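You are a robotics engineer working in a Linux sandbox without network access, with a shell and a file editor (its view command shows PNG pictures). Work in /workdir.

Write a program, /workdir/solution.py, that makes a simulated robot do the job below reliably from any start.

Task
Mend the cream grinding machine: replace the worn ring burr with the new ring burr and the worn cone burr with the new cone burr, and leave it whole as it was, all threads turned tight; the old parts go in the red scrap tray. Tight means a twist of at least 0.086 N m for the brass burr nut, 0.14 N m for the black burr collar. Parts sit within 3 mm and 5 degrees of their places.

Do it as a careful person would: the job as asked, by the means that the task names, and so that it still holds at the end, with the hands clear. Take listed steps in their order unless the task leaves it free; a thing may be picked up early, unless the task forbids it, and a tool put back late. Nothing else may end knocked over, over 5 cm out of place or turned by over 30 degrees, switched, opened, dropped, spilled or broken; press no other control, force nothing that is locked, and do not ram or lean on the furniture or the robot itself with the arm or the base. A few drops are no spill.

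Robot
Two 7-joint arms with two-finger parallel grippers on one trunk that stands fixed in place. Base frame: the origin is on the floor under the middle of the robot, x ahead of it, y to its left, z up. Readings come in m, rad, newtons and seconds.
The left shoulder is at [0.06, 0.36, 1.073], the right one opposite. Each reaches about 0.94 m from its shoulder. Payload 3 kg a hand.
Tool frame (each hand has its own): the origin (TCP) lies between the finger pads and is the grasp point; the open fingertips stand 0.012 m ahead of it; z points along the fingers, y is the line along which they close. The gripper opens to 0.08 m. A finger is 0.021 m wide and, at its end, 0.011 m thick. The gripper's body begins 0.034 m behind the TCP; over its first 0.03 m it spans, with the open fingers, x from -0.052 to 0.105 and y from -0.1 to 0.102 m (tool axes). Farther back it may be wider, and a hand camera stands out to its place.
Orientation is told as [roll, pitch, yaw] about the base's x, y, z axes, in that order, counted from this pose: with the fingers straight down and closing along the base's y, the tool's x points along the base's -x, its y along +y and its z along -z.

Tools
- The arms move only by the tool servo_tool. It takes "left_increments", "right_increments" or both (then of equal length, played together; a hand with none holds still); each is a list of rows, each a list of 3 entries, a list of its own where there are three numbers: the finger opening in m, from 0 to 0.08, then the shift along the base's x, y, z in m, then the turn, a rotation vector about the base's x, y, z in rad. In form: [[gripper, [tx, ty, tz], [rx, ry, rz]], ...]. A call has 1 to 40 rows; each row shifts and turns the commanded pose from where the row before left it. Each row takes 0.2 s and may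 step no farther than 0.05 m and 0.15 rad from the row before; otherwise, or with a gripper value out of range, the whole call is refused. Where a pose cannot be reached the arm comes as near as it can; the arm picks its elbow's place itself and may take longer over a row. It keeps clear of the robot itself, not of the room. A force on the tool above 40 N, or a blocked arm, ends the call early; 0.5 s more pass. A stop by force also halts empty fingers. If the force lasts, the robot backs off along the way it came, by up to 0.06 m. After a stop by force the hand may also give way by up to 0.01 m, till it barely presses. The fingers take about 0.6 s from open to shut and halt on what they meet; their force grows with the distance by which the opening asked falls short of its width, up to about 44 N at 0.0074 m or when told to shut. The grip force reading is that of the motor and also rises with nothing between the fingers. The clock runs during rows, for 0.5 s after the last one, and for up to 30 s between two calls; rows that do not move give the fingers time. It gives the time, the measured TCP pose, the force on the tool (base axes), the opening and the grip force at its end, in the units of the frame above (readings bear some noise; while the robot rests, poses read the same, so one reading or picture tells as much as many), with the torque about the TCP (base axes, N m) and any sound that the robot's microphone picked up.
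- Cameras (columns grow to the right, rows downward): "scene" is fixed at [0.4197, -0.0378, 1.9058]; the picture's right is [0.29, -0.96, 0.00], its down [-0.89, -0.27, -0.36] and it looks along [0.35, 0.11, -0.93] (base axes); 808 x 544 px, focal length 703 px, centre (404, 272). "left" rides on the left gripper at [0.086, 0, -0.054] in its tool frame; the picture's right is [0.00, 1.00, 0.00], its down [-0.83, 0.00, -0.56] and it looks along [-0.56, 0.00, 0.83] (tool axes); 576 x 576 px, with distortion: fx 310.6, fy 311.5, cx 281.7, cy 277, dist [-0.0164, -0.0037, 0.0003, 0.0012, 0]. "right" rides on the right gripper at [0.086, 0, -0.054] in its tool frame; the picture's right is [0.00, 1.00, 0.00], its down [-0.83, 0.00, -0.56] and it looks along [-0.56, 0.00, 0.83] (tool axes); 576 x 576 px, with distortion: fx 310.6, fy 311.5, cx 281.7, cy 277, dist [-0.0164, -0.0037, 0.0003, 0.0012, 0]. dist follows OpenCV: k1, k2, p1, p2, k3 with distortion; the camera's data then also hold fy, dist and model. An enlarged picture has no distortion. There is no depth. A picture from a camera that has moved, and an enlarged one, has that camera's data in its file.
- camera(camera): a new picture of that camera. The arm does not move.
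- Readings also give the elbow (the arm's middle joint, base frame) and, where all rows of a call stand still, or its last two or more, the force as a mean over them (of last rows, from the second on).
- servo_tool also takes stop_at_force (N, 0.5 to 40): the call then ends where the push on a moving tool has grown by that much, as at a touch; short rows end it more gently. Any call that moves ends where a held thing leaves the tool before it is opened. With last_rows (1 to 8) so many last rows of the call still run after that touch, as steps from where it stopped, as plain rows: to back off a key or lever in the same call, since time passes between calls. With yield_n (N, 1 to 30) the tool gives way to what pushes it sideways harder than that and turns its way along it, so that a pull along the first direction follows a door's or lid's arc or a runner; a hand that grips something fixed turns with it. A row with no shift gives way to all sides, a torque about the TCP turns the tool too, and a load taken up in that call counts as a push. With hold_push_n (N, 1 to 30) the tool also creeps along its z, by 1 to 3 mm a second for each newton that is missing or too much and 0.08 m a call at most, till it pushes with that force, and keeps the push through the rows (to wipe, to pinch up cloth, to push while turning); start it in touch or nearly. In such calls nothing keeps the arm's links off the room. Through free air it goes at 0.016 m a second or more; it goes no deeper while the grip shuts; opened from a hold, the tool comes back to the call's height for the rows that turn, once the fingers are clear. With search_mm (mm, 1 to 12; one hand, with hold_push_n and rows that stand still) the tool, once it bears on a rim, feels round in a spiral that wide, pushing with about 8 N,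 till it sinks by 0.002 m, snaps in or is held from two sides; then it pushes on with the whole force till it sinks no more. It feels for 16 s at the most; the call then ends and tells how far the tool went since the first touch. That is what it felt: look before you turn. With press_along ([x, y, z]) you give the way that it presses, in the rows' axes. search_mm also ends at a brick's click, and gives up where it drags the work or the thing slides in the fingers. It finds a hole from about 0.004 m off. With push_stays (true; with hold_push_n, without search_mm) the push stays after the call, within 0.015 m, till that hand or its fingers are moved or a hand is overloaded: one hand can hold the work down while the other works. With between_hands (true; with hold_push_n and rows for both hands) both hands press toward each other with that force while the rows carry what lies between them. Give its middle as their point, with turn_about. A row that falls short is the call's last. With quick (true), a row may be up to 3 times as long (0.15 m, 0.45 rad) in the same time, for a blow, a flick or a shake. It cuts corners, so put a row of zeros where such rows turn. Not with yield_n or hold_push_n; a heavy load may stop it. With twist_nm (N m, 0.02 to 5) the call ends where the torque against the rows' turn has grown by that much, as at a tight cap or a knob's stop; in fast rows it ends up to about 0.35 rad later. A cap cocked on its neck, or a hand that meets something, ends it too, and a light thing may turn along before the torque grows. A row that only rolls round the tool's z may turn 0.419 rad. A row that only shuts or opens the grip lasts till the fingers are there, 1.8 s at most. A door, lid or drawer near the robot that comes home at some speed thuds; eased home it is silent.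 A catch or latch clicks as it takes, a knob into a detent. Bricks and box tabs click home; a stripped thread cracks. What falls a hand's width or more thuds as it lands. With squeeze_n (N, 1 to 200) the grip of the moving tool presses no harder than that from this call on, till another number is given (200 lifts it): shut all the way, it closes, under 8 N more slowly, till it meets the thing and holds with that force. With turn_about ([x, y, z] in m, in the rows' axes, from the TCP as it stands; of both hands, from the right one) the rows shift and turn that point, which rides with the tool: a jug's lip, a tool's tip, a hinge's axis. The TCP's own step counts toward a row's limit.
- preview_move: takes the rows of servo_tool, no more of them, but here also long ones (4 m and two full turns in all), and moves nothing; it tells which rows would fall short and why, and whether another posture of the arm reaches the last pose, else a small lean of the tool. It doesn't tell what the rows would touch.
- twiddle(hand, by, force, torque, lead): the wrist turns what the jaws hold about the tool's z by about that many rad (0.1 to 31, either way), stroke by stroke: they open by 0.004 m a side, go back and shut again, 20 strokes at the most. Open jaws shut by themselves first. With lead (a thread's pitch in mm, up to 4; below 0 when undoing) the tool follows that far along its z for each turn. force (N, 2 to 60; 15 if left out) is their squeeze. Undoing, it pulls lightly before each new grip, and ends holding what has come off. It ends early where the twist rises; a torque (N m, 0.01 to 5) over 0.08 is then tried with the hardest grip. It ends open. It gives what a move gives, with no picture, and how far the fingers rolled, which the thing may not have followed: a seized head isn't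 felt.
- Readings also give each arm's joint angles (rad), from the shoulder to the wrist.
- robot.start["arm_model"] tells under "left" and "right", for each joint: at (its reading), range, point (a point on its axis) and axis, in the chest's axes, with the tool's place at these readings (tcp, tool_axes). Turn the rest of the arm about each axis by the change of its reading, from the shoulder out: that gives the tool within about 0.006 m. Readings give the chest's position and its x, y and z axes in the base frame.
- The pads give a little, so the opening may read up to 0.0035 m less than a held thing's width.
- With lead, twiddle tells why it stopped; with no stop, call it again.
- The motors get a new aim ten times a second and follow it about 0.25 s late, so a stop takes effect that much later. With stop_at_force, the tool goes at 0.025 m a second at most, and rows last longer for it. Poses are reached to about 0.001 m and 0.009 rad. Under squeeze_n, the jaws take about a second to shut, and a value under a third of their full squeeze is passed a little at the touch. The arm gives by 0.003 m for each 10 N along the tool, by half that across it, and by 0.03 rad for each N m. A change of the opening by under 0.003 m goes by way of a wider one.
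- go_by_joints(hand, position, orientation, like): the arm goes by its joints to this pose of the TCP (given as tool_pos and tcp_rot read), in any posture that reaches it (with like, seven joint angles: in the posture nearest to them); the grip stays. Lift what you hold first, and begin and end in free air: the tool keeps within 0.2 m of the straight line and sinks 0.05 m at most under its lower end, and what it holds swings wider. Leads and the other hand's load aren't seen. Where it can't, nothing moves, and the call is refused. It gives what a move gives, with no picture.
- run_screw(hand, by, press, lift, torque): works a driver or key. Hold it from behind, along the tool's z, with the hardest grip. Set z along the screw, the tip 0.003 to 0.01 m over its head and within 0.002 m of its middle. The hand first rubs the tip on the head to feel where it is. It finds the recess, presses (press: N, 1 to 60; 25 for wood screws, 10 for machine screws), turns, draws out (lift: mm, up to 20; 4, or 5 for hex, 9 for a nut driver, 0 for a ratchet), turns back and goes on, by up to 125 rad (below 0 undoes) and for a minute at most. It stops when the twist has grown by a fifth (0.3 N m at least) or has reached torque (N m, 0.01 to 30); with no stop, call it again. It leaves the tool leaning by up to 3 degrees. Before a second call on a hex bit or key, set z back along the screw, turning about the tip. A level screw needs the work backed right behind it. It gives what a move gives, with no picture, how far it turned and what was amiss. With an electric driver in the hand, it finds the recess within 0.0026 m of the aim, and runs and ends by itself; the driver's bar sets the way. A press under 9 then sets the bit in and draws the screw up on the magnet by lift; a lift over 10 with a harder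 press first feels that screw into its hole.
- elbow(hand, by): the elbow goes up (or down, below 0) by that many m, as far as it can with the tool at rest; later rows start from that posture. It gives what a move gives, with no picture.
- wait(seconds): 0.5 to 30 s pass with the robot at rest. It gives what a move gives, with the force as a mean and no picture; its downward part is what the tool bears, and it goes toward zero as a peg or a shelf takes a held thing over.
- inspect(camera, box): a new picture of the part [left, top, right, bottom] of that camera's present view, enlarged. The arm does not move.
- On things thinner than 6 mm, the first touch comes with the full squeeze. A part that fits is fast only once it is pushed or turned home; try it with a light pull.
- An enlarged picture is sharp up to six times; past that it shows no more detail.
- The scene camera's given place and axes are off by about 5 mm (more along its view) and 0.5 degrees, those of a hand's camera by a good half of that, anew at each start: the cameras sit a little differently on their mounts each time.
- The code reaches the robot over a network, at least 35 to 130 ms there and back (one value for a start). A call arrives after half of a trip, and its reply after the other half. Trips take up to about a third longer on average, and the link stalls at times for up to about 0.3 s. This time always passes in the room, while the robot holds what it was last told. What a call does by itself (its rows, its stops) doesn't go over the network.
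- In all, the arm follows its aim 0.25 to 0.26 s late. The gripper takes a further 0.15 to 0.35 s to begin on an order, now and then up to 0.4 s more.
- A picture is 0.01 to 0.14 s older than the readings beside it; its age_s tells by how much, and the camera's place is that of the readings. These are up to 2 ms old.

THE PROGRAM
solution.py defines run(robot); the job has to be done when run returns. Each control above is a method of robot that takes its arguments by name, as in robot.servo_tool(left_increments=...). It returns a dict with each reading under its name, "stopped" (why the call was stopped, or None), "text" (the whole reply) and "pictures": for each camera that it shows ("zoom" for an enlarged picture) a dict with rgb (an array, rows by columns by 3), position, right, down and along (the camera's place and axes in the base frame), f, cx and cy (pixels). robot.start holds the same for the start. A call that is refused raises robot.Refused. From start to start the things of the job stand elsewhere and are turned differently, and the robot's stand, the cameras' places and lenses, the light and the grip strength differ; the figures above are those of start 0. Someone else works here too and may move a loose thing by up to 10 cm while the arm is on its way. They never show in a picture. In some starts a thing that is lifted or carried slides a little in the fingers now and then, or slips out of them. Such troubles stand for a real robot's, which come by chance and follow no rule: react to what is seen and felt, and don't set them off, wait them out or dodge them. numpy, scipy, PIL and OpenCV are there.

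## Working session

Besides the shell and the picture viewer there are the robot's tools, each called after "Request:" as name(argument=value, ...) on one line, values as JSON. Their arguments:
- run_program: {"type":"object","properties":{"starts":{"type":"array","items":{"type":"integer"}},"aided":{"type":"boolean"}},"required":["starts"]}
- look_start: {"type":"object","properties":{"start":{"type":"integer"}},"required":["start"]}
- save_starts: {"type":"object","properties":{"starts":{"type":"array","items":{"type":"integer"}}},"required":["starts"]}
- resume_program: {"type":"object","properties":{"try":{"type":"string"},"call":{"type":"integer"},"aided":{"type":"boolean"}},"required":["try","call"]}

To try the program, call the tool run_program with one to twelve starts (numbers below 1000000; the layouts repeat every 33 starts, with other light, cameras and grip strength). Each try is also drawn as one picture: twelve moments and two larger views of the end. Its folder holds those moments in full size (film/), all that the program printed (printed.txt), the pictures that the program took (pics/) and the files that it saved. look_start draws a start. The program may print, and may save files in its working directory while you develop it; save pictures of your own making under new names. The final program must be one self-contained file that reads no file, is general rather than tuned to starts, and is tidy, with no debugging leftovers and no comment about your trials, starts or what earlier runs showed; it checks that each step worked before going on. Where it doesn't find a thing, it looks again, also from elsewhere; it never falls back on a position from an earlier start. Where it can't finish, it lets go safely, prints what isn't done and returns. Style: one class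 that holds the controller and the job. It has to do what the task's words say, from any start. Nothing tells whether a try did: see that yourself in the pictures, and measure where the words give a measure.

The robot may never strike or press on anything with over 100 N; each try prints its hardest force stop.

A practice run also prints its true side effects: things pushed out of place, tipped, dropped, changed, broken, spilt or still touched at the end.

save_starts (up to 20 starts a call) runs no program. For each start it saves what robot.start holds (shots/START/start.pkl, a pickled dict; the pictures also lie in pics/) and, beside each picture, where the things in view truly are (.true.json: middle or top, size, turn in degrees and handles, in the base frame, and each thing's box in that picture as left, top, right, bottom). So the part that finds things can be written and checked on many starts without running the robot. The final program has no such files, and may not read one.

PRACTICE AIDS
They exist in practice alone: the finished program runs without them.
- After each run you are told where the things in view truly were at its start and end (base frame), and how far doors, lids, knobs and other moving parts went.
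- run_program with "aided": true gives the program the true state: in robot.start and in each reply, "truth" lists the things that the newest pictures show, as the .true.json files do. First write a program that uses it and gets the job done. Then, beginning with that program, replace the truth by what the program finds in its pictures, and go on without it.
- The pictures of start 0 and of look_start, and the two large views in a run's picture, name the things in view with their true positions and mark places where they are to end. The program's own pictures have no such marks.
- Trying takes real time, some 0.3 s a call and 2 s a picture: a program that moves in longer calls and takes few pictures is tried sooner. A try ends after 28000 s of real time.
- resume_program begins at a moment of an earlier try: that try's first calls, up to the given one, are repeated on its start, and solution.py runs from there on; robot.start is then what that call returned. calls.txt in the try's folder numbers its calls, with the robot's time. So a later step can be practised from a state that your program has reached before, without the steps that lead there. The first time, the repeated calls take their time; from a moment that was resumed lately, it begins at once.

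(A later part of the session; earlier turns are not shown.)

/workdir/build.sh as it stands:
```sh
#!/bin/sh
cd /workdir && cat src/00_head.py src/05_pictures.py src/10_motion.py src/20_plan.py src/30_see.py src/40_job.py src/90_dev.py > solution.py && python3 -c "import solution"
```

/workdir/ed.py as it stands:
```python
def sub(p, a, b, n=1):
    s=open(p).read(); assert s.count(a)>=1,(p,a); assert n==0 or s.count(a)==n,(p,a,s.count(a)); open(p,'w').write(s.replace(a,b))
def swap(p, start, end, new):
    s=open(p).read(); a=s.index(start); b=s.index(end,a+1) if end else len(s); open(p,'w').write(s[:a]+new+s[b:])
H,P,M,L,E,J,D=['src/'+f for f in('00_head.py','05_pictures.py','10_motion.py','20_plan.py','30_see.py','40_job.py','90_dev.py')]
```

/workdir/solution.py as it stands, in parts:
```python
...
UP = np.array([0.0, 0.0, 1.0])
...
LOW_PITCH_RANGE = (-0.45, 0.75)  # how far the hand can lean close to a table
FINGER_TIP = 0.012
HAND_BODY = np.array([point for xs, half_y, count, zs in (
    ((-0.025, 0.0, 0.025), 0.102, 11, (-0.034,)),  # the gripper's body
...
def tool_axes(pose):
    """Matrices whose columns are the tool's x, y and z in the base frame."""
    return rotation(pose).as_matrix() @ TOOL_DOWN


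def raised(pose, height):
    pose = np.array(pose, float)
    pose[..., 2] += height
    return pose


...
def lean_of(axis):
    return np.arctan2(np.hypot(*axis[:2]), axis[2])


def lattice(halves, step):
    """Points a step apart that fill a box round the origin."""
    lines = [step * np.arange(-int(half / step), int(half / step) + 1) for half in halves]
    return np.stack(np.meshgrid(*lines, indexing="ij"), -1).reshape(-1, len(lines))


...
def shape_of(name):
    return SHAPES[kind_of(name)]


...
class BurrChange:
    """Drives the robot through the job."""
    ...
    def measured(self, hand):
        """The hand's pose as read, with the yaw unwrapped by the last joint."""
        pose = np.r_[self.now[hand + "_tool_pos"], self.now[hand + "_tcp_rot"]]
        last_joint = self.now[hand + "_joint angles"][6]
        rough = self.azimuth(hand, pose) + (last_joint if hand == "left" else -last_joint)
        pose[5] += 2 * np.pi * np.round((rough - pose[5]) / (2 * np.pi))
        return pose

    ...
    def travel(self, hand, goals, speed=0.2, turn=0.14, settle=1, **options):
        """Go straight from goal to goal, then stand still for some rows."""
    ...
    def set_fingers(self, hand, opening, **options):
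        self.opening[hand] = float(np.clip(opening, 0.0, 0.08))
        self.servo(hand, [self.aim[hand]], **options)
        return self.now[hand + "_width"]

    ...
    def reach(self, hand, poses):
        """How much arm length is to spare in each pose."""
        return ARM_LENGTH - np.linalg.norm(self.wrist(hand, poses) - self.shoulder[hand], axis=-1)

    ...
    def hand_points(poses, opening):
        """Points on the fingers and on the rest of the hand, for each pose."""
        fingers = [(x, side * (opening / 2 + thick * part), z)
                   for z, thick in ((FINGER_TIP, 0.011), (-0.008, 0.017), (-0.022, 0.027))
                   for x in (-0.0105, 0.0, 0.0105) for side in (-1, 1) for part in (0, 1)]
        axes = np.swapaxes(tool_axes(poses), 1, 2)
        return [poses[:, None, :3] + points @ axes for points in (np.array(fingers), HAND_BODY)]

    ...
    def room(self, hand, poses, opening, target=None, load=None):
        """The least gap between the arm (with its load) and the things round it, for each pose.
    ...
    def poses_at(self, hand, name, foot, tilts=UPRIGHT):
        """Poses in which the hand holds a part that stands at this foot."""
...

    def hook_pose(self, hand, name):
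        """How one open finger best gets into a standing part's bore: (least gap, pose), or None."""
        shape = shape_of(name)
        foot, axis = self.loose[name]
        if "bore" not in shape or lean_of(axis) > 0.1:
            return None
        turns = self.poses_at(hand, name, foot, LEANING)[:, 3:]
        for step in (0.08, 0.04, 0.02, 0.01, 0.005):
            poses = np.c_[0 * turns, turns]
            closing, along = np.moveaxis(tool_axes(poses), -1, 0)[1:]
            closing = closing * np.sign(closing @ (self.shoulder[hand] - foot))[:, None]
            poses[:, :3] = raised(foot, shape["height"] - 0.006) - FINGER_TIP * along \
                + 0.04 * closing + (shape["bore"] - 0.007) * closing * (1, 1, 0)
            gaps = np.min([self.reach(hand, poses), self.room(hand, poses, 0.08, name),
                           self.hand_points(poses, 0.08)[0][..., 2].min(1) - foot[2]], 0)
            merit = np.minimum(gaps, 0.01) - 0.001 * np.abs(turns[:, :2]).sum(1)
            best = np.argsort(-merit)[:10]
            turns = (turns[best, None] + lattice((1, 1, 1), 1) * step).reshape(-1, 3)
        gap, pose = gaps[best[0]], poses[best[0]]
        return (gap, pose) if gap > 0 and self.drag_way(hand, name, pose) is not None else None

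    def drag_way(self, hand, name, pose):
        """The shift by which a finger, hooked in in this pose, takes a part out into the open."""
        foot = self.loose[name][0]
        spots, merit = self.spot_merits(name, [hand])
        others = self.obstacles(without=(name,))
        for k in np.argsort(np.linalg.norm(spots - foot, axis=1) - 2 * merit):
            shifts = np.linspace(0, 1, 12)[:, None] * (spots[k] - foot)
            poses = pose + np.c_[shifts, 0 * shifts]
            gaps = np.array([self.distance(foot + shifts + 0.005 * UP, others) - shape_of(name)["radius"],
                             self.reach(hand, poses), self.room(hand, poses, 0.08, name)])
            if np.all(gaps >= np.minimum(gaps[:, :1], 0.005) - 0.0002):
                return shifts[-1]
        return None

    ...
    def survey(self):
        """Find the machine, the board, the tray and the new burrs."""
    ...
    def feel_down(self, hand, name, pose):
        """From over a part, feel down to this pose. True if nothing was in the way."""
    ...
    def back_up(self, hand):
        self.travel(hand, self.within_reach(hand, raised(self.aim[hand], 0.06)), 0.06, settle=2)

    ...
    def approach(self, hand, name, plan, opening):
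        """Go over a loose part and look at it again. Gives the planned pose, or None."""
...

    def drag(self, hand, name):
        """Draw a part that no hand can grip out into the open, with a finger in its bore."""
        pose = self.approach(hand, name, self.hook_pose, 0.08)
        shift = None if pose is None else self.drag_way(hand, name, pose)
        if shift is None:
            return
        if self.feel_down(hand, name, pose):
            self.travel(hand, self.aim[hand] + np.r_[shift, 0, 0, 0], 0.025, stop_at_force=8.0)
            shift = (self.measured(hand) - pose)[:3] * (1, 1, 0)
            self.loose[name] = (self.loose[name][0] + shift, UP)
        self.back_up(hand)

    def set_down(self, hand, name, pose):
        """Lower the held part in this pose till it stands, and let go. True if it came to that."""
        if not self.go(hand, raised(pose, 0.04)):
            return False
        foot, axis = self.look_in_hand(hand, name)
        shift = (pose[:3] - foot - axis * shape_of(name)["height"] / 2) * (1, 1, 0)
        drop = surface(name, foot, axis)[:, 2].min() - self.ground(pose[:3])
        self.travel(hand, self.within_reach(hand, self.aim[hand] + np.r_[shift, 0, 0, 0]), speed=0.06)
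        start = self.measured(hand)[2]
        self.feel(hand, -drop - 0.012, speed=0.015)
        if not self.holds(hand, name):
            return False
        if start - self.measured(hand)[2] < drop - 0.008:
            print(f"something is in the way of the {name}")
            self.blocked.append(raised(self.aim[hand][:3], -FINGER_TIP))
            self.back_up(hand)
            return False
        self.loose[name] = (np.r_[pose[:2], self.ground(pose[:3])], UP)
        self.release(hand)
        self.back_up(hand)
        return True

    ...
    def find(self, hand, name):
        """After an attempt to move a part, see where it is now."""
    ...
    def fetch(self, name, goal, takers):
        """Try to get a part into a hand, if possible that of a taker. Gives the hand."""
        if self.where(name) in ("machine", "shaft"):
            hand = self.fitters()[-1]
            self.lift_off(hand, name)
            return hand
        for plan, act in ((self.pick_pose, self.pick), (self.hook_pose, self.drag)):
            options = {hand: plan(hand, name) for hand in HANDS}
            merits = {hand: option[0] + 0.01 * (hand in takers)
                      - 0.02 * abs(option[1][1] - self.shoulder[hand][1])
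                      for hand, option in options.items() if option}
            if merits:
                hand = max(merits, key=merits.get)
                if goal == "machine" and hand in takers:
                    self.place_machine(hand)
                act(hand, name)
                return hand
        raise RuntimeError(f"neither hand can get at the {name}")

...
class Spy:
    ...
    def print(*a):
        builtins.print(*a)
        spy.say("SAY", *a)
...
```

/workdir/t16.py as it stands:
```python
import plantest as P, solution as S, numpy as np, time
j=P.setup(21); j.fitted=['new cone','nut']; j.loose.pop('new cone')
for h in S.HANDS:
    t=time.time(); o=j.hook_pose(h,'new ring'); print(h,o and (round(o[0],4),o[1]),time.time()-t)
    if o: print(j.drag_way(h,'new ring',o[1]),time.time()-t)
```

View /workdir/v/a.png

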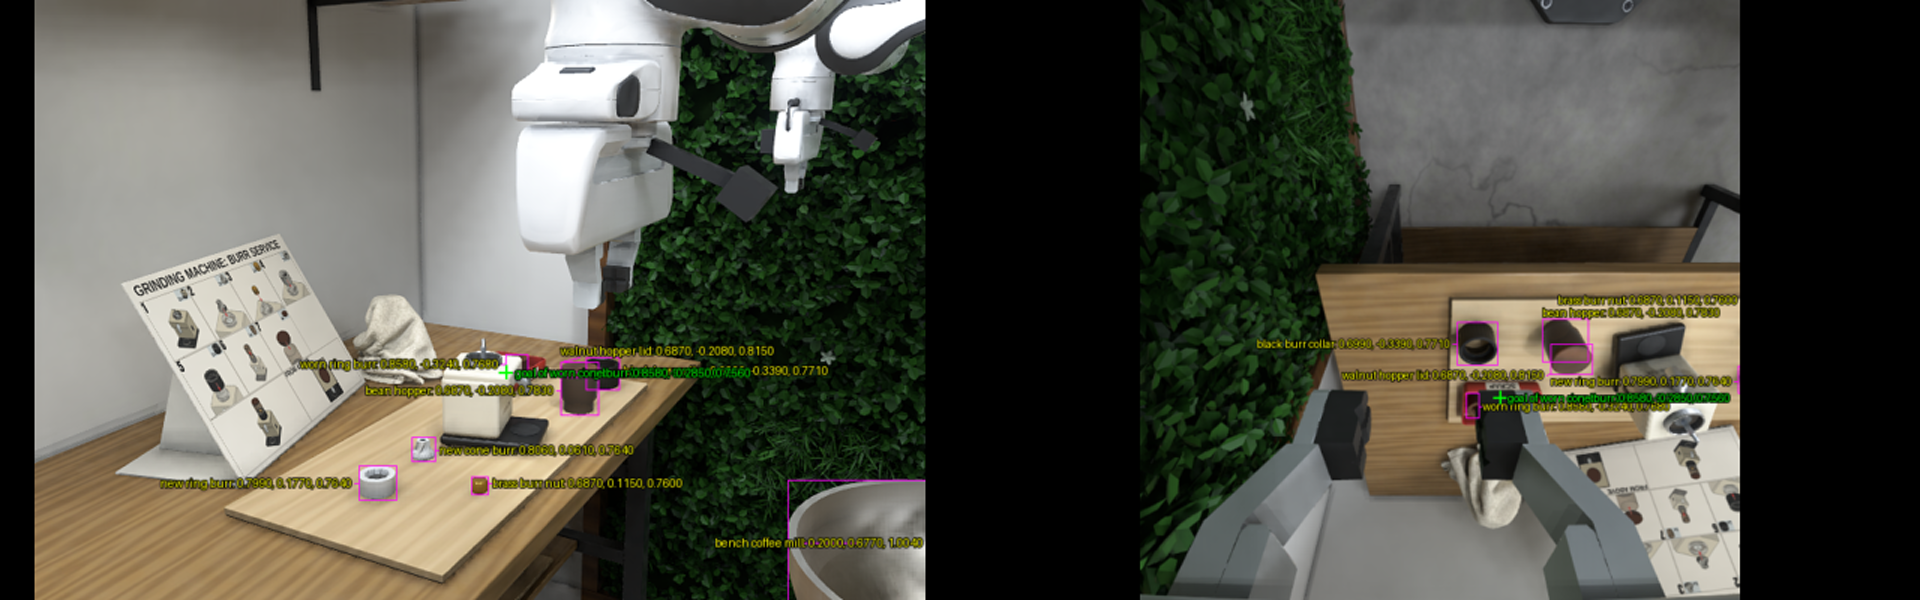

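```bash
cd /workdir && python3 - <<'EOF'
from ed import *
swap(L,'    def hook_pose(','    def drag_way(','''    def wall_pose(self, hand, name):
        """How the hand best pinches the near wall of a hollow part: (least gap, pose), or None."""
        shape = shape_of(name)
        foot, axis = self.loose[name]
        if "bore" not in shape or lean_of(axis) > 0.1:
            return None
        turns = self.poses_at(hand, name, foot, lattice((0.5, 0.5), 0.16))[:, 3:]
        for step in (0.1, 0.05, 0.025, 0.012, 0.006):
            poses = np.c_[0 * turns, turns]
            closing, along = np.moveaxis(tool_axes(poses), -1, 0)[1:]
            closing = closing * np.sign(closing @ (self.shoulder[hand] - foot))[:, None]
            poses[:, :3] = raised(foot, shape["height"] - 0.006) - FINGER_TIP * along \\
                + WALL_OPENING / 2 * closing + (shape["bore"] - 0.007) * closing * (1, 1, 0)
            gaps = np.min([self.reach(hand, poses), self.room(hand, poses, WALL_OPENING, name),
                           self.hand_points(poses, WALL_OPENING)[0][..., 2].min(1) - foot[2]], 0)
            best = np.argsort(0.001 * np.abs(turns[:, :2]).sum(1) - np.minimum(gaps, 0.01))[:10]
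            turns = (turns[best, None] + lattice((1, 1, 1), 1) * step).reshape(-1, 3)
        gap, pose = gaps[best[0]], poses[best[0]]
        return (gap, pose) if gap > 0 and self.drag_way(hand, name, pose) is not None else None

''')
sub(L,'"""The shift by which a finger, hooked in in this pose, takes a part out into the open."""','"""The shift by which the hand, from this pose, takes a part out into the open."""')
sub(L,'self.room(hand, poses, 0.08, name)])','self.room(hand, poses, WALL_OPENING, name)])')
sub(H,'FINGER_TIP = 0.012\n','FINGER_TIP, WALL_OPENING = 0.012, 0.02\n')
swap(J,'    def drag(','    def set_down(','''    def drag(self, hand, name):
        """Take a hollow part that no hand gets round by its wall, and out into the open."""
        pose = self.approach(hand, name, self.wall_pose, WALL_OPENING)
        shift = None if pose is None else self.drag_way(hand, name, pose)
        if shift is None:
            return
        self.set_fingers(hand, WALL_OPENING)
        if self.feel_down(hand, name, pose):
            self.set_fingers(hand, 0.0, squeeze_n=10)
            goal = self.aim[hand] + np.r_[shift, 0, 0, 0]
            self.travel(hand, [raised(self.aim[hand], 0.003), raised(goal, 0.003), goal], 0.025,
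                        stop_at_force=8.0)
            self.set_fingers(hand, WALL_OPENING + 0.004)
            shift = (self.measured(hand) - pose)[:3] * (1, 1, 0)
            self.loose[name] = (self.loose[name][0] + shift, UP)
        self.back_up(hand)

''')
sub(J,'(self.hook_pose, self.drag)','(self.wall_pose, self.drag)')
EOF
sed -i 's/hook_pose/wall_pose/' t16.py; sh build.sh; python3 t16.py
cat > x21.py <<'EOF'


def mend(self):
    self.survey()
    for _ in range(4):
        hand = self.fetch("new ring", "board", ["left", "right"])
        if self.held[hand]:
            print("picked")
            return
        self.find(hand, "new ring")
BurrChange.mend = mend
EOF
cat x21.py >> solution.py
```

```text
left (np.float64(0.0023), array([ 0.819,  0.03 ,  0.776,  0.467,  0.   , -3.13 ])) 0.6930711269378662
[-0.002  0.134  0.   ] 0.7059392929077148
right None 5.10412859916687
```

Request:
run_program(starts=[21,54,87,120], aided=true)

```text
start 21: the program ran to its end; ended at 228 s after 111 calls; force stops 0; side effects: none; picture: runs/019_start21/film.png
truly, at the start (base frame, m): new cone burr middle [0.587, 0.06, 0.764], turned -82.0 degrees; new ring burr middle [0.819, 0.008, 0.764], turned -33.0 degrees; bean hopper middle [0.713, 0.01, 0.923], turned -90.0 degrees; black burr collar middle [0.713, 0.01, 0.885], turned -90.0 degrees; walnut hopper lid middle [0.713, 0.01, 0.955], turned -90.0 degrees; scrap top [0.808, -0.235, 0.756], turned -90.0 degrees
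truly, at the end (base frame, m): new cone burr middle [0.587, 0.06, 0.764], turned -82.0 degrees; new ring burr middle [0.819, 0.008, 0.764], turned -33.0 degrees; bean hopper middle [0.713, 0.01, 0.923], turned -94.0 degrees; black burr collar middle [0.713, 0.01, 0.885], turned -90.0 degrees; walnut hopper lid middle [0.713, 0.01, 0.955], turned -100.0 degrees; scrap top [0.808, -0.235, 0.756], turned -90.0 degrees; bench coffee mill middle [0.15, 0.727, 1.004], turned 180.0 degrees
not done: the worn ring to the tray, the worn cone to the tray, the new cone to the machine, the new ring to the machine

start 54: the program ran to its end; ended at 252 s after 124 calls; force stops 0; side effects: none; picture: runs/019_start54/film.png
truly, at the start (base frame, m): new cone burr middle [0.587, 0.06, 0.764], turned -82.0 degrees; new ring burr middle [0.819, 0.008, 0.764], turned -33.0 degrees; bean hopper middle [0.713, 0.01, 0.923], turned -90.0 degrees; black burr collar middle [0.713, 0.01, 0.885], turned -90.0 degrees; walnut hopper lid middle [0.713, 0.01, 0.955], turned -90.0 degrees; scrap top [0.808, -0.235, 0.756], turned -90.0 degrees; cream grinding machine middle [0.695, 0.01, 0.826], turned -90.0 degrees
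truly, at the end (base frame, m): new cone burr middle [0.587, 0.06, 0.764], turned -82.0 degrees; new ring burr middle [0.819, 0.002, 0.764], turned -35.0 degrees; bean hopper middle [0.714, 0.01, 0.923], turned -97.0 degrees; black burr collar middle [0.713, 0.01, 0.885], turned -90.0 degrees; walnut hopper lid middle [0.714, 0.01, 0.955], turned -108.0 degrees; scrap top [0.808, -0.235, 0.756], turned -90.0 degrees
not done: the worn ring to the tray, the worn cone to the tray, the new cone to the machine, the new ring to the machine

start 87: the program ran to its end; ended at 194 s after 98 calls; force stops 0; side effects: none; picture: runs/019_start87/film.png
truly, at the start (base frame, m): new cone burr middle [0.587, 0.06, 0.764], turned -82.0 degrees; new ring burr middle [0.819, 0.008, 0.764], turned -33.0 degrees; bean hopper middle [0.713, 0.01, 0.923], turned -90.0 degrees; black burr collar middle [0.713, 0.01, 0.885], turned -90.0 degrees; walnut hopper lid middle [0.713, 0.01, 0.955], turned -90.0 degrees; scrap top [0.808, -0.235, 0.756], turned -90.0 degrees; cream grinding machine middle [0.695, 0.009, 0.826], turned -90.0 degrees
truly, at the end (base frame, m): new cone burr middle [0.587, 0.06, 0.764], turned -82.0 degrees; new ring burr middle [0.818, 0.0, 0.764], turned -35.0 degrees; bean hopper middle [0.713, 0.009, 0.923], turned -94.0 degrees; black burr collar middle [0.713, 0.009, 0.885], turned -90.0 degrees; walnut hopper lid middle [0.713, 0.009, 0.955], turned -101.0 degrees; scrap top [0.808, -0.235, 0.756], turned -90.0 degrees
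not done: the worn ring to the tray, the worn cone to the tray, the new cone to the machine, the new ring to the machine

start 120: the program ran to its end; ended at 254 s after 123 calls; force stops 0; side effects: none; picture: runs/019_start120/film.png
truly, at the start (base frame, m): new cone burr middle [0.587, 0.06, 0.764], turned -82.0 degrees; new ring burr middle [0.819, 0.008, 0.764], turned -33.0 degrees; bean hopper middle [0.713, 0.01, 0.923], turned -90.0 degrees; black burr collar middle [0.713, 0.01, 0.885], turned -90.0 degrees; walnut hopper lid middle [0.713, 0.01, 0.955], turned -90.0 degrees; scrap top [0.808, -0.235, 0.756], turned -90.0 degrees
truly, at the end (base frame, m): new cone burr middle [0.587, 0.06, 0.764], turned -82.0 degrees; new ring burr middle [0.819, 0.006, 0.764], turned -33.0 degrees; bean hopper middle [0.715, 0.015, 0.927], turned -94.0 degrees; black burr collar middle [0.713, 0.01, 0.885], turned -90.0 degrees; walnut hopper lid middle [0.718, 0.021, 0.959], turned -100.0 degrees; scrap top [0.808, -0.235, 0.756], turned -90.0 degrees
not done: the worn ring to the tray, the worn cone to the tray, the new cone to the machine, the new ring to the machine
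```

```bash
cd /workdir && for s in 21 54; do grep -A200 "BEGIN drag" runs/019_start$s/log.txt | grep "^  #[0-9]* [0-9]" | grep "drag" | sed -E 's/.*(fetch>)?drag>//; s/, /,/g; s/\{.*\} //; s/ E\[[^]]*\]//; s/ w0.*g[0-9.]* / /' | head -32 | cut -c1-190; echo; done
```

```text
approach>set_fingers l n1 p[0.6893,0.1936,1.0393] e[-0.7,1.6,-0.1] r[0.0,0.3,-0.264] F[-0.09,0.01,0.01] T0.04   cpu11.4
approach>go l n26 p[0.8193,0.0314,0.8349] e[0.2,0.5,-0.9] r[0.522,0.003,3.14] F[0.28,0.03,-0.42] T0.01   cpu1.5
set_fingers l n1 p[0.8194,0.0314,0.8351] e[0.3,0.5,-0.7] r[0.522,0.003,3.14] F[0.07,0.0,-0.2] T0.02  
feel_down>home_in l n3 p[0.8193,0.0303,0.8352] e[0.2,-0.1,-0.6] r[0.522,0.003,3.14] F[0.34,-0.46,0.08] T0.0  
feel_down>feel l n9 p[0.8198,0.031,0.7949] e[0.7,0.6,0.4] r[0.522,0.003,3.14] F[0.1,-1.2,0.2] T0.01 
feel_down>trim l n2 p[0.8189,0.0311,0.7939] e[0.3,1.1,0.1] r[0.513,0.005,3.14] F[0.5,0.7,-0.7] T-0.01  
feel_down>feel l n4 p[0.8254,0.0312,0.7898] e[6.8,1.2,14.5] r[0.525,0.021,-3.137] F[0.1,-0.9,-0.8] T-0.01 outside); the commanded pose is now the measured one
back_up l n7 p[0.824,0.0311,0.8467] e[-1.4,-0.1,-3.1] r[0.524,0.017,-3.136] F[0.11,0.08,0.27] T-0.02  the left forearm leant on something,up to 9 N | hardest press of base,trunk or arm so fa
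approach>set_fingers l n1 p[0.824,0.031,0.8469] e[-1.4,-0.2,-2.9] r[0.524,0.017,-3.136] F[-0.09,0.06,0.17] T0.01  hardest press of base,trunk or arm so far: 41 N cpu10.9
approach>go l n3 p[0.8178,0.0301,0.834] e[-1.2,-0.3,-2.1] r[0.466,-0.003,-3.128] F[0.06,-0.07,-0.29] T-0.05  hardest press of base,trunk or arm so far: 41 N
set_fingers l n1 p[0.8178,0.0301,0.834] e[-1.2,-0.3,-2.1] r[0.467,-0.004,-3.128] F[0.16,-0.03,-0.4] T0.01  hardest press of base,trunk or arm so far: 41 N
feel_down>home_in l n3 p[0.8167,0.0291,0.834] e[-2.2,-0.9,-2.1] r[0.466,-0.004,-3.128] F[-0.08,0.08,-0.31] T-0.02  hardest press of base,trunk or arm so far: 41 N
feel_down>feel l n9 p[0.8192,0.0305,0.7948] e[-1.4,-0.2,-2.6] r[0.468,-0.003,-3.129] F[0.3,-0.9,0.3] T0.0 hardest press of base,trunk or arm so far: 41 N
feel_down>feel l n4 p[0.8256,0.0315,0.7946] e[5.0,0.8,15.7] r[0.48,0.012,-3.121] F[-0.5,-0.4,0.1] T0.04 outside); the commanded pose is now the measured one
back_up l n7 p[0.8251,0.0315,0.8522] e[-0.5,0.0,-2.4] r[0.478,0.011,-3.121] F[-0.27,-0.07,-0.1] T0.01  the left forearm leant on something,up to 10 N | hardest press of base,trunk or arm so 
approach>set_fingers l n1 p[0.8251,0.0315,0.8521] e[-0.5,0.0,-2.5] r[0.478,0.011,-3.121] F[-0.22,0.11,-0.15] T-0.02  hardest press of base,trunk or arm so far: 44 N cpu11.1
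approach>go l n3 p[0.8188,0.0307,0.8333] e[-0.2,0.2,-2.9] r[0.463,-0.002,-3.128] F[-0.54,-0.04,-0.15] T0.01  hardest press of base,trunk or arm so far: 44 N
set_fingers l n1 p[0.8188,0.0306,0.8333] e[-0.2,0.1,-2.9] r[0.463,-0.002,-3.128] F[0.12,-0.19,-0.02] T0.0  hardest press of base,trunk or arm so far: 44 N
feel_down>home_in l n3 p[0.8188,0.0307,0.8333] e[0.0,0.3,-2.9] r[0.463,-0.002,-3.128] F[-0.03,0.14,0.04] T-0.02  hardest press of base,trunk or arm so far: 44 N
feel_down>feel l n9 p[0.8183,0.0302,0.7948] e[-0.5,-0.0,-2.6] r[0.463,-0.002,-3.128] F[-0.3,0.6,-0.7] T0.0 hardest press of base,trunk or arm so far: 44 N
feel_down>feel l n4 p[0.8251,0.0307,0.7948] e[6.3,0.5,15.9] r[0.482,0.016,-3.126] F[0.7,-0.2,0.7] T-0.02 outside); the commanded pose is now the measured one
back_up l n7 p[0.8239,0.0303,0.8518] e[-1.2,-0.4,-3.0] r[0.48,0.012,-3.128] F[0.09,0.37,0.25] T0.04  the left forearm leant on something,up to 10 N | hardest press of base,trunk or arm so fa
approach>set_fingers l n1 p[0.824,0.0303,0.8518] e[-1.1,-0.4,-3.0] r[0.48,0.012,-3.128] F[-0.07,0.02,0.14] T-0.01  hardest press of base,trunk or arm so far: 47 N cpu7.2
approach>go l n3 p[0.8176,0.0296,0.8329] e[-1.6,-0.7,-2.7] r[0.505,-0.009,-3.129] F[-0.07,-0.34,0.22] T-0.01  hardest press of base,trunk or arm so far: 47 N
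set_fingers l n1 p[0.8177,0.0298,0.833] e[-1.5,-0.5,-2.6] r[0.504,-0.009,-3.128] F[-0.05,-0.08,-0.18] T-0.02  hardest press of base,trunk or arm so far: 47 N
feel_down>home_in l n3 p[0.8177,0.0298,0.8329] e[-1.3,-0.4,-2.7] r[0.504,-0.009,-3.128] F[0.24,0.22,0.01] T0.0  hardest press of base,trunk or arm so far: 47 N
feel_down>feel l n9 p[0.8188,0.0301,0.7944] e[-1.3,-0.5,-2.4] r[0.504,0.0,-3.129] F[0.3,-0.2,-0.4] T-0.01 hardest press of base,trunk or arm so far: 47 N
feel_down>feel l n4 p[0.825,0.0315,0.7913] e[4.9,0.9,13.0] r[0.512,0.015,-3.128] F[-0.7,0.5,0.5] T0.05 outside); the commanded pose is now the measured one
back_up l n7 p[0.8238,0.0311,0.8487] e[-1.2,-0.4,-2.6] r[0.51,0.012,-3.129] F[-0.01,-0.07,0.1] T-0.05  the left forearm leant on something,up to 8 N | hardest press of base,trunk or arm so f

approach>set_fingers l n1 p[0.6876,0.1953,1.0377] e[-1.1,3.5,-1.6] r[-0.004,0.302,-0.263] F[0.18,-0.01,0.05] T-0.02   cpu8.9
approach>go l n26 p[0.8204,0.0292,0.8344] e[0.6,-1.4,-1.3] r[0.504,0.028,3.101] F[0.2,-0.05,-0.34] T0.0   cpu2.0
set_fingers l n1 p[0.8204,0.0292,0.8345] e[0.6,-1.4,-1.2] r[0.504,0.028,3.101] F[-0.14,0.13,0.36] T-0.04  
feel_down>home_in l n3 p[0.8204,0.0292,0.8345] e[0.5,-0.8,-1.2] r[0.504,0.028,3.101] F[0.15,-0.04,-0.3] T0.03  
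feel_down>feel l n9 p[0.8191,0.0307,0.7957] e[-0.3,-0.0,-0.0] r[0.513,0.025,3.103] F[0.2,-0.4,0.8] T0.05 
feel_down>trim l n2 p[0.8202,0.0301,0.7948] e[0.1,-0.1,0.1] r[0.501,0.021,3.102] F[-1.0,0.4,1.1] T-0.01  
feel_down>feel l n4 p[0.8247,0.029,0.7913] e[4.6,-1.2,15.6] r[0.517,0.038,3.11] F[-0.4,-0.8,0.3] T-0.01 outside); the commanded pose is now the measured one
back_up l n7 p[0.8235,0.03,0.8487] e[-1.2,1.0,-2.6] r[0.513,0.037,3.11] F[-0.41,0.05,-0.04] T-0.03  the left forearm leant on something,up to 9 N | hardest press of base,trunk or arm so far:
approach>set_fingers l n1 p[0.8235,0.03,0.8486] e[-1.2,1.0,-2.7] r[0.513,0.037,3.11] F[-0.14,0.19,0.24] T0.01  hardest press of base,trunk or arm so far: 42 N cpu11.1
approach>go l n3 p[0.8181,0.0321,0.8351] e[-0.7,2.1,-1.3] r[0.463,-0.002,-3.131] F[0.09,0.14,-0.54] T-0.01  hardest press of base,trunk or arm so far: 42 N cpu1.6
set_fingers l n1 p[0.8178,0.0317,0.8351] e[-1.0,1.7,-1.3] r[0.464,-0.002,-3.131] F[-0.15,0.03,-0.11] T0.0  hardest press of base,trunk or arm so far: 42 N
feel_down>home_in l n3 p[0.8183,0.0309,0.8345] e[-0.8,0.6,-1.9] r[0.462,-0.001,-3.131] F[0.04,-0.01,0.19] T0.06  hardest press of base,trunk or arm so far: 42 N
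feel_down>feel l n9 p[0.8175,0.0305,0.7947] e[-2.3,0.7,-1.7] r[0.475,0.002,-3.133] F[0.3,-0.4,-0.1] T0.0 hardest press of base,trunk or arm so far: 42 N
feel_down>trim l n2 p[0.8191,0.031,0.7951] e[-2.0,1.4,-1.4] r[0.463,-0.002,-3.131] F[-0.1,-0.7,0.4] T-0.03  hardest press of base,trunk or arm so far: 42 N
feel_down>feel l n4 p[0.8269,0.0317,0.7954] e[5.8,2.1,17.7] r[0.477,0.01,-3.126] F[1.0,-1.2,-0.3] T0.01 outside); the commanded pose is now the measured one
back_up l n7 p[0.8257,0.0314,0.8525] e[-1.2,-0.3,-2.9] r[0.475,0.009,-3.124] F[0.24,0.06,0.0] T-0.03  the left forearm leant on something,up to 12 N | hardest press of base,trunk or arm so f
approach>set_fingers l n1 p[0.8257,0.0314,0.8523] e[-1.2,-0.3,-3.1] r[0.475,0.009,-3.124] F[-0.07,-0.02,-0.02] T0.0  hardest press of base,trunk or arm so far: 46 N cpu14.0
approach>go l n3 p[0.8168,0.0302,0.8332] e[-2.1,-0.1,-2.6] r[0.513,-0.003,-3.135] F[0.11,-0.12,-0.59] T-0.02  hardest press of base,trunk or arm so far: 46 N cpu3.7
set_fingers l n1 p[0.8171,0.0305,0.8335] e[-1.8,0.2,-2.3] r[0.513,-0.002,-3.14] F[-0.62,-0.09,0.15] T-0.03  hardest press of base,trunk or arm so far: 46 N
feel_down>home_in l n3 p[0.8181,0.0298,0.8335] e[-1.1,-0.3,-2.3] r[0.513,-0.002,-3.14] F[0.21,0.36,-0.01] T0.02  hardest press of base,trunk or arm so far: 46 N
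feel_down>feel l n9 p[0.8187,0.03,0.7939] e[-1.8,0.3,-3.2] r[0.519,0.005,-3.141] F[-0.5,0.4,0.5] T0.01 hardest press of base,trunk or arm so far: 46 N
feel_down>feel l n4 p[0.823,0.0307,0.7883] e[2.5,1.0,9.4] r[0.527,0.014,-3.136] F[0.7,-0.1,-0.1] T0.0 the left forearm leant on something,up to 38 N | hardest press of base,trunk or arm so f
feel_down>trim l n2 p[0.8247,0.0307,0.7891] e[7.2,1.5,20.4] r[0.53,0.016,-3.134] F[1.4,-0.6,-0.1] T0.0 outside); the commanded pose is now the measured one
feel_down>trim l n2 p[0.8227,0.0306,0.788] e[1.3,0.3,7.0] r[0.527,0.014,-3.136] F[0.7,0.2,-0.2] T0.04  the left forearm leant on something,up to 29 N | hardest press of base,trunk or arm so 
feel_down>trim l n2 p[0.825,0.0312,0.7887] e[5.7,1.2,15.1] r[0.531,0.018,-3.138] F[0.6,0.3,0.0] T-0.01 outside); the commanded pose is now the measured one
feel_down>trim l n2 p[0.8239,0.0313,0.7875] e[1.8,0.7,5.3] r[0.529,0.011,-3.133] F[-0.2,0.1,0.3] T0.04  the left forearm leant on something,up to 26 N | hardest press of base,trunk or arm so
set_fingers l n1 p[0.8238,0.0321,0.7872] e[1.7,1.5,5.0] r[0.526,0.017,-3.134] F[-0.04,-0.06,0.06] T0.05 the left forearm leant on something,up to 27 N | hardest press of base,trunk or arm so
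  #107 214.5 mend>fetch>drag l n30 p[0.822,0.0346,0.7846] e[3.0,-130.2,2.5] r[0.522,0.012,-3.136] F[-0.6,0.2,-0.6] T0.03 as the tool got
set_fingers l n1 p[0.8219,0.035,0.7841] e[-0.1,0.4,1.9] r[0.52,0.007,-3.134] F[-0.18,0.14,0.25] T0.02  the left forearm leant on something,up to 11 N | hardest press of base,trunk or arm so 
back_up l n7 p[0.8214,0.0346,0.8426] e[-0.6,0.0,0.4] r[0.518,0.005,-3.136] F[0.25,0.0,0.14] T-0.01  the left forearm leant on something,up to 11 N | hardest press of base,trunk or arm so far
approach>set_fingers l n1 p[0.8214,0.0346,0.8425] e[-0.6,0.0,0.3] r[0.518,0.005,-3.136] F[0.14,0.19,0.08] T0.01  hardest press of base,trunk or arm so far: 46 N cpu10.6
approach>go l n3 p[0.8187,0.0241,0.8371] e[-0.1,-0.2,1.4] r[0.511,-0.009,-3.128] F[-0.11,0.03,-0.07] T-0.02  hardest press of base,trunk or arm so far: 46 N
```

```bash
cd /workdir && wc -l src/*.py && cat build.sh && cat src/00_head.py
```

```text
  145 src/00_head.py
  317 src/05_pictures.py
   98 src/10_motion.py
  322 src/20_plan.py
  298 src/30_see.py
  337 src/40_job.py
   89 src/90_dev.py
 1606 total
#!/bin/sh
cd /workdir && cat src/00_head.py src/05_pictures.py src/10_motion.py src/20_plan.py src/30_see.py src/40_job.py src/90_dev.py > solution.py && python3 -c "import solution"
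"""Change the ring burr and the cone burr of the grinding machine.

A tool pose is [x, y, z, roll, pitch, yaw] in the base frame, with the yaw not wrapped.
Every part is round, so its place is the middle of its foot and the direction of its axis.
Things are found by laying their known outlines on the edges of a picture.
"""
import itertools

import cv2
import numpy as np
from scipy.spatial.transform import Rotation

HANDS = ("left", "right")
UP = np.array([0.0, 0.0, 1.0])
TOOL_DOWN = np.diag([-1.0, 1.0, -1.0])
ROW_TIME = 0.2

# The robot, in m and rad.
ARM_LENGTH, WRIST_BACK, WRIST_SIDE = 0.7194, 0.207, 0.088
YAW_RANGE = {"left": (-3.45, 1.9), "right": (-1.9, 3.45)}  # from the line shoulder - hand
LOW_PITCH_RANGE = (-0.45, 0.75)  # how far the hand can lean close to a table
FINGER_TIP, WALL_OPENING = 0.012, 0.02
HAND_BODY = np.array([point for xs, half_y, count, zs in (
    ((-0.025, 0.0, 0.025), 0.102, 11, (-0.034,)),  # the gripper's body
    ((-0.039, 0.039), 0.102, 11, (-0.051,)),
    ((-0.047, 0.047), 0.102, 11, (-0.067,)),
    ((-0.052, 0.052), 0.102, 11, (-0.083, -0.103)),
    ((-0.052,), 0.021, 3, (-0.045, -0.064)),  # its plug
    ((0.07, 0.106), 0.016, 2, (-0.034, -0.06, -0.085)),  # the camera
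    ((-0.056, 0.0, 0.056), 0.09, 5, (-0.125, -0.155)),  # the wrist
) for point in itertools.product(xs, np.linspace(-half_y, half_y, count), zs)])
UPRIGHT = [(0.0, 0.0)]  # choices of the tool's roll and pitch
SLIGHT = UPRIGHT + [(0.0, -0.15), (0.0, 0.15), (-0.15, 0.0), (0.15, 0.0)]
PITCHED = [(0.0, pitch / 10) for pitch in range(-5, 6)]
LEANING = [(roll / 10, pitch / 10) for roll in range(-2, 3) for pitch in range(-6, 7)]

# Parts, in m and N m. grip: height of the TCP over the foot; width: between the pads;
# seat: height of the foot over the machine's foot; clear: the same where it is just free of
# the machine; pitch and turns: its thread; twists: those to tighten it with, the best first.
SHAPES = {
    "hopper": dict(radius=0.029, height=0.070, grip=0.043, width=0.058, seat=0.140, clear=0.157),
    "collar": dict(radius=0.030, height=0.038, grip=0.024, width=0.060, seat=0.114, clear=0.157,
                   bore=0.0245, pitch=0.002, turns=2, twists=(0.22, 0.19, 0.17)),
    "ring": dict(radius=0.023, height=0.024, grip=0.0235, width=0.046, seat=0.112, clear=0.157,
                 bore=0.016),
    "nut": dict(radius=0.0105, height=0.016, grip=0.0148, width=0.020, seat=0.139, clear=0.150,
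                pitch=0.001, turns=6, twists=(0.16, 0.13, 0.11)),
    "cone": dict(radius=0.016, height=0.024, grip=0.026, width=0.020, seat=0.115, clear=0.150),
}
OLD_BUILD = ("worn cone", "nut", "worn ring", "collar", "hopper")
NEW_BUILD = ("new cone", "nut", "new ring", "collar", "hopper")
BARE_MACHINE = [("seat", 0.112), ("shaft", 0.112)]

# Half sections in mm: radius, height, and how the circle at that corner shows in a picture.
HIDDEN, SHARP, ROUNDED = range(3)
PROFILES = {
    "hopper": ((0, 0, 0), (24.2, 0.5, 1), (24.2, 12, 0), (29, 22, 2), (29, 62.4, 1), (29, 68.5, 1),
               (27.5, 70, 1), (0, 70, 0)),
    "collar": ((27, 0, 0), (29.8, 0, 1), (29.8, 37, 1), (28.9, 38, 1), (25.5, 38, 1), (24.5, 37, 1),
               (24.5, 26, 0), (19, 26, 1), (19, 22, 1), (27, 22, 0)),
    "ring": ((17, 0, 0), (23, 0.5, 1), (23, 23.5, 1), (16, 24, 0), (12, 10, 0)),
    "nut": ((0, 0, 0), (10.4, 0.6, 1), (10.5, 11.7, 2), (8.95, 15, 1), (0, 16, 0)),
    "cone": ((4.4, 0, 0), (15.5, 0, 1), (15.8, 4.2, 2), (9, 12, 0), (8, 24, 0), (4.4, 24, 1)),
    "seat": ((0, 0, 0), (27, 0, 1), (27, 9, 1), (26, 10, 1), (24.4, 10, 1), (23.3, 9, 1),
             (23.3, 1, 0), (0, 1, 0)),
    "shaft": ((0, 0, 0), (11.9, 2.8, 1), (4, 3, 1), (4, 25, 1), (3, 25, 1), (3, 35, 1), (2, 36, 1),
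              (0, 36, 0)),
}
# Brightness, redness and blueness against those of the board: the mean and its spread.
TINTS = {
    "new": ((-0.15, -0.10, 0.20), (0.45, 0.05, 0.07)),
    "worn": ((-1.35, 0.23, -0.01), (0.45, 0.15, 0.1)),
    "nut": ((-0.65, 0.13, -0.56), (0.45, 0.08, 0.16)),
    "collar": ((-1.35, -0.04, 0.08), (0.4, 0.09, 0.14)),
    "hopper": ((-1.0, 0.10, 0.07), (0.35, 0.12, 0.1)),
}
# Boxes of the machine round its shaft (the spout is at -x): x from and to, y from and to, height.
MACHINE_BOXES = ((-0.054, 0.051, -0.056, 0.051, 0.112), (-0.089, 0.053, -0.053, 0.053, 0.013),
                 (-0.082, -0.05, -0.012, 0.012, 0.104))
BOARD_HALF, BOARD_THICKNESS = (0.155, 0.34), 0.012
TRAY_HALF, TRAY_HEIGHT, TRAY_FLOOR = (0.05, 0.07), 0.026, 0.004


def rotation(pose):
    return Rotation.from_euler("xyz", np.asarray(pose)[..., 3:])


def tool_axes(pose):
    """Matrices whose columns are the tool's x, y and z in the base frame."""
    return rotation(pose).as_matrix() @ TOOL_DOWN


def raised(pose, height):
    pose = np.array(pose, float)
    pose[..., 2] += height
    return pose


def turned(angle):
    """The matrix of a turn about the vertical."""
    return Rotation.from_euler("z", angle).as_matrix()


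def standing(axis):
    """The least turn that takes the vertical to this axis, as a matrix."""
    normal = np.cross(UP, axis)
    size = np.linalg.norm(normal)
    normal = normal / size if size > 1e-9 else np.array([1.0, 0.0, 0.0])
    return Rotation.from_rotvec(normal * np.arctan2(size, axis[2])).as_matrix()


def lean_of(axis):
    return np.arctan2(np.hypot(*axis[:2]), axis[2])


def lattice(halves, step):
    """Points a step apart that fill a box round the origin."""
    lines = [step * np.arange(-int(half / step), int(half / step) + 1) for half in halves]
    return np.stack(np.meshgrid(*lines, indexing="ij"), -1).reshape(-1, len(lines))


def within(points, middle, yaw, halves):
    """Which of the points lie over a level rectangle."""
    return np.all(np.abs((points - middle) @ turned(yaw))[..., :2] < halves, -1)


def kind_of(name):
    return name.split()[-1]


def shape_of(name):
    return SHAPES[kind_of(name)]


def stack_of(names):
    """Parts at their seats, as pieces for an outline."""
    return [(kind_of(name), shape_of(name)["seat"]) for name in names]


def surface(name, foot, axis):
    """Points round the corners of a part."""
    angles = np.linspace(0, 2 * np.pi, 24, endpoint=False)
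    points = [np.c_[r * np.cos(angles), r * np.sin(angles), z + 0 * angles]
              for r, z, _ in PROFILES[kind_of(name)]]
    return foot + np.vstack(points) / 1000 @ standing(axis).T
```

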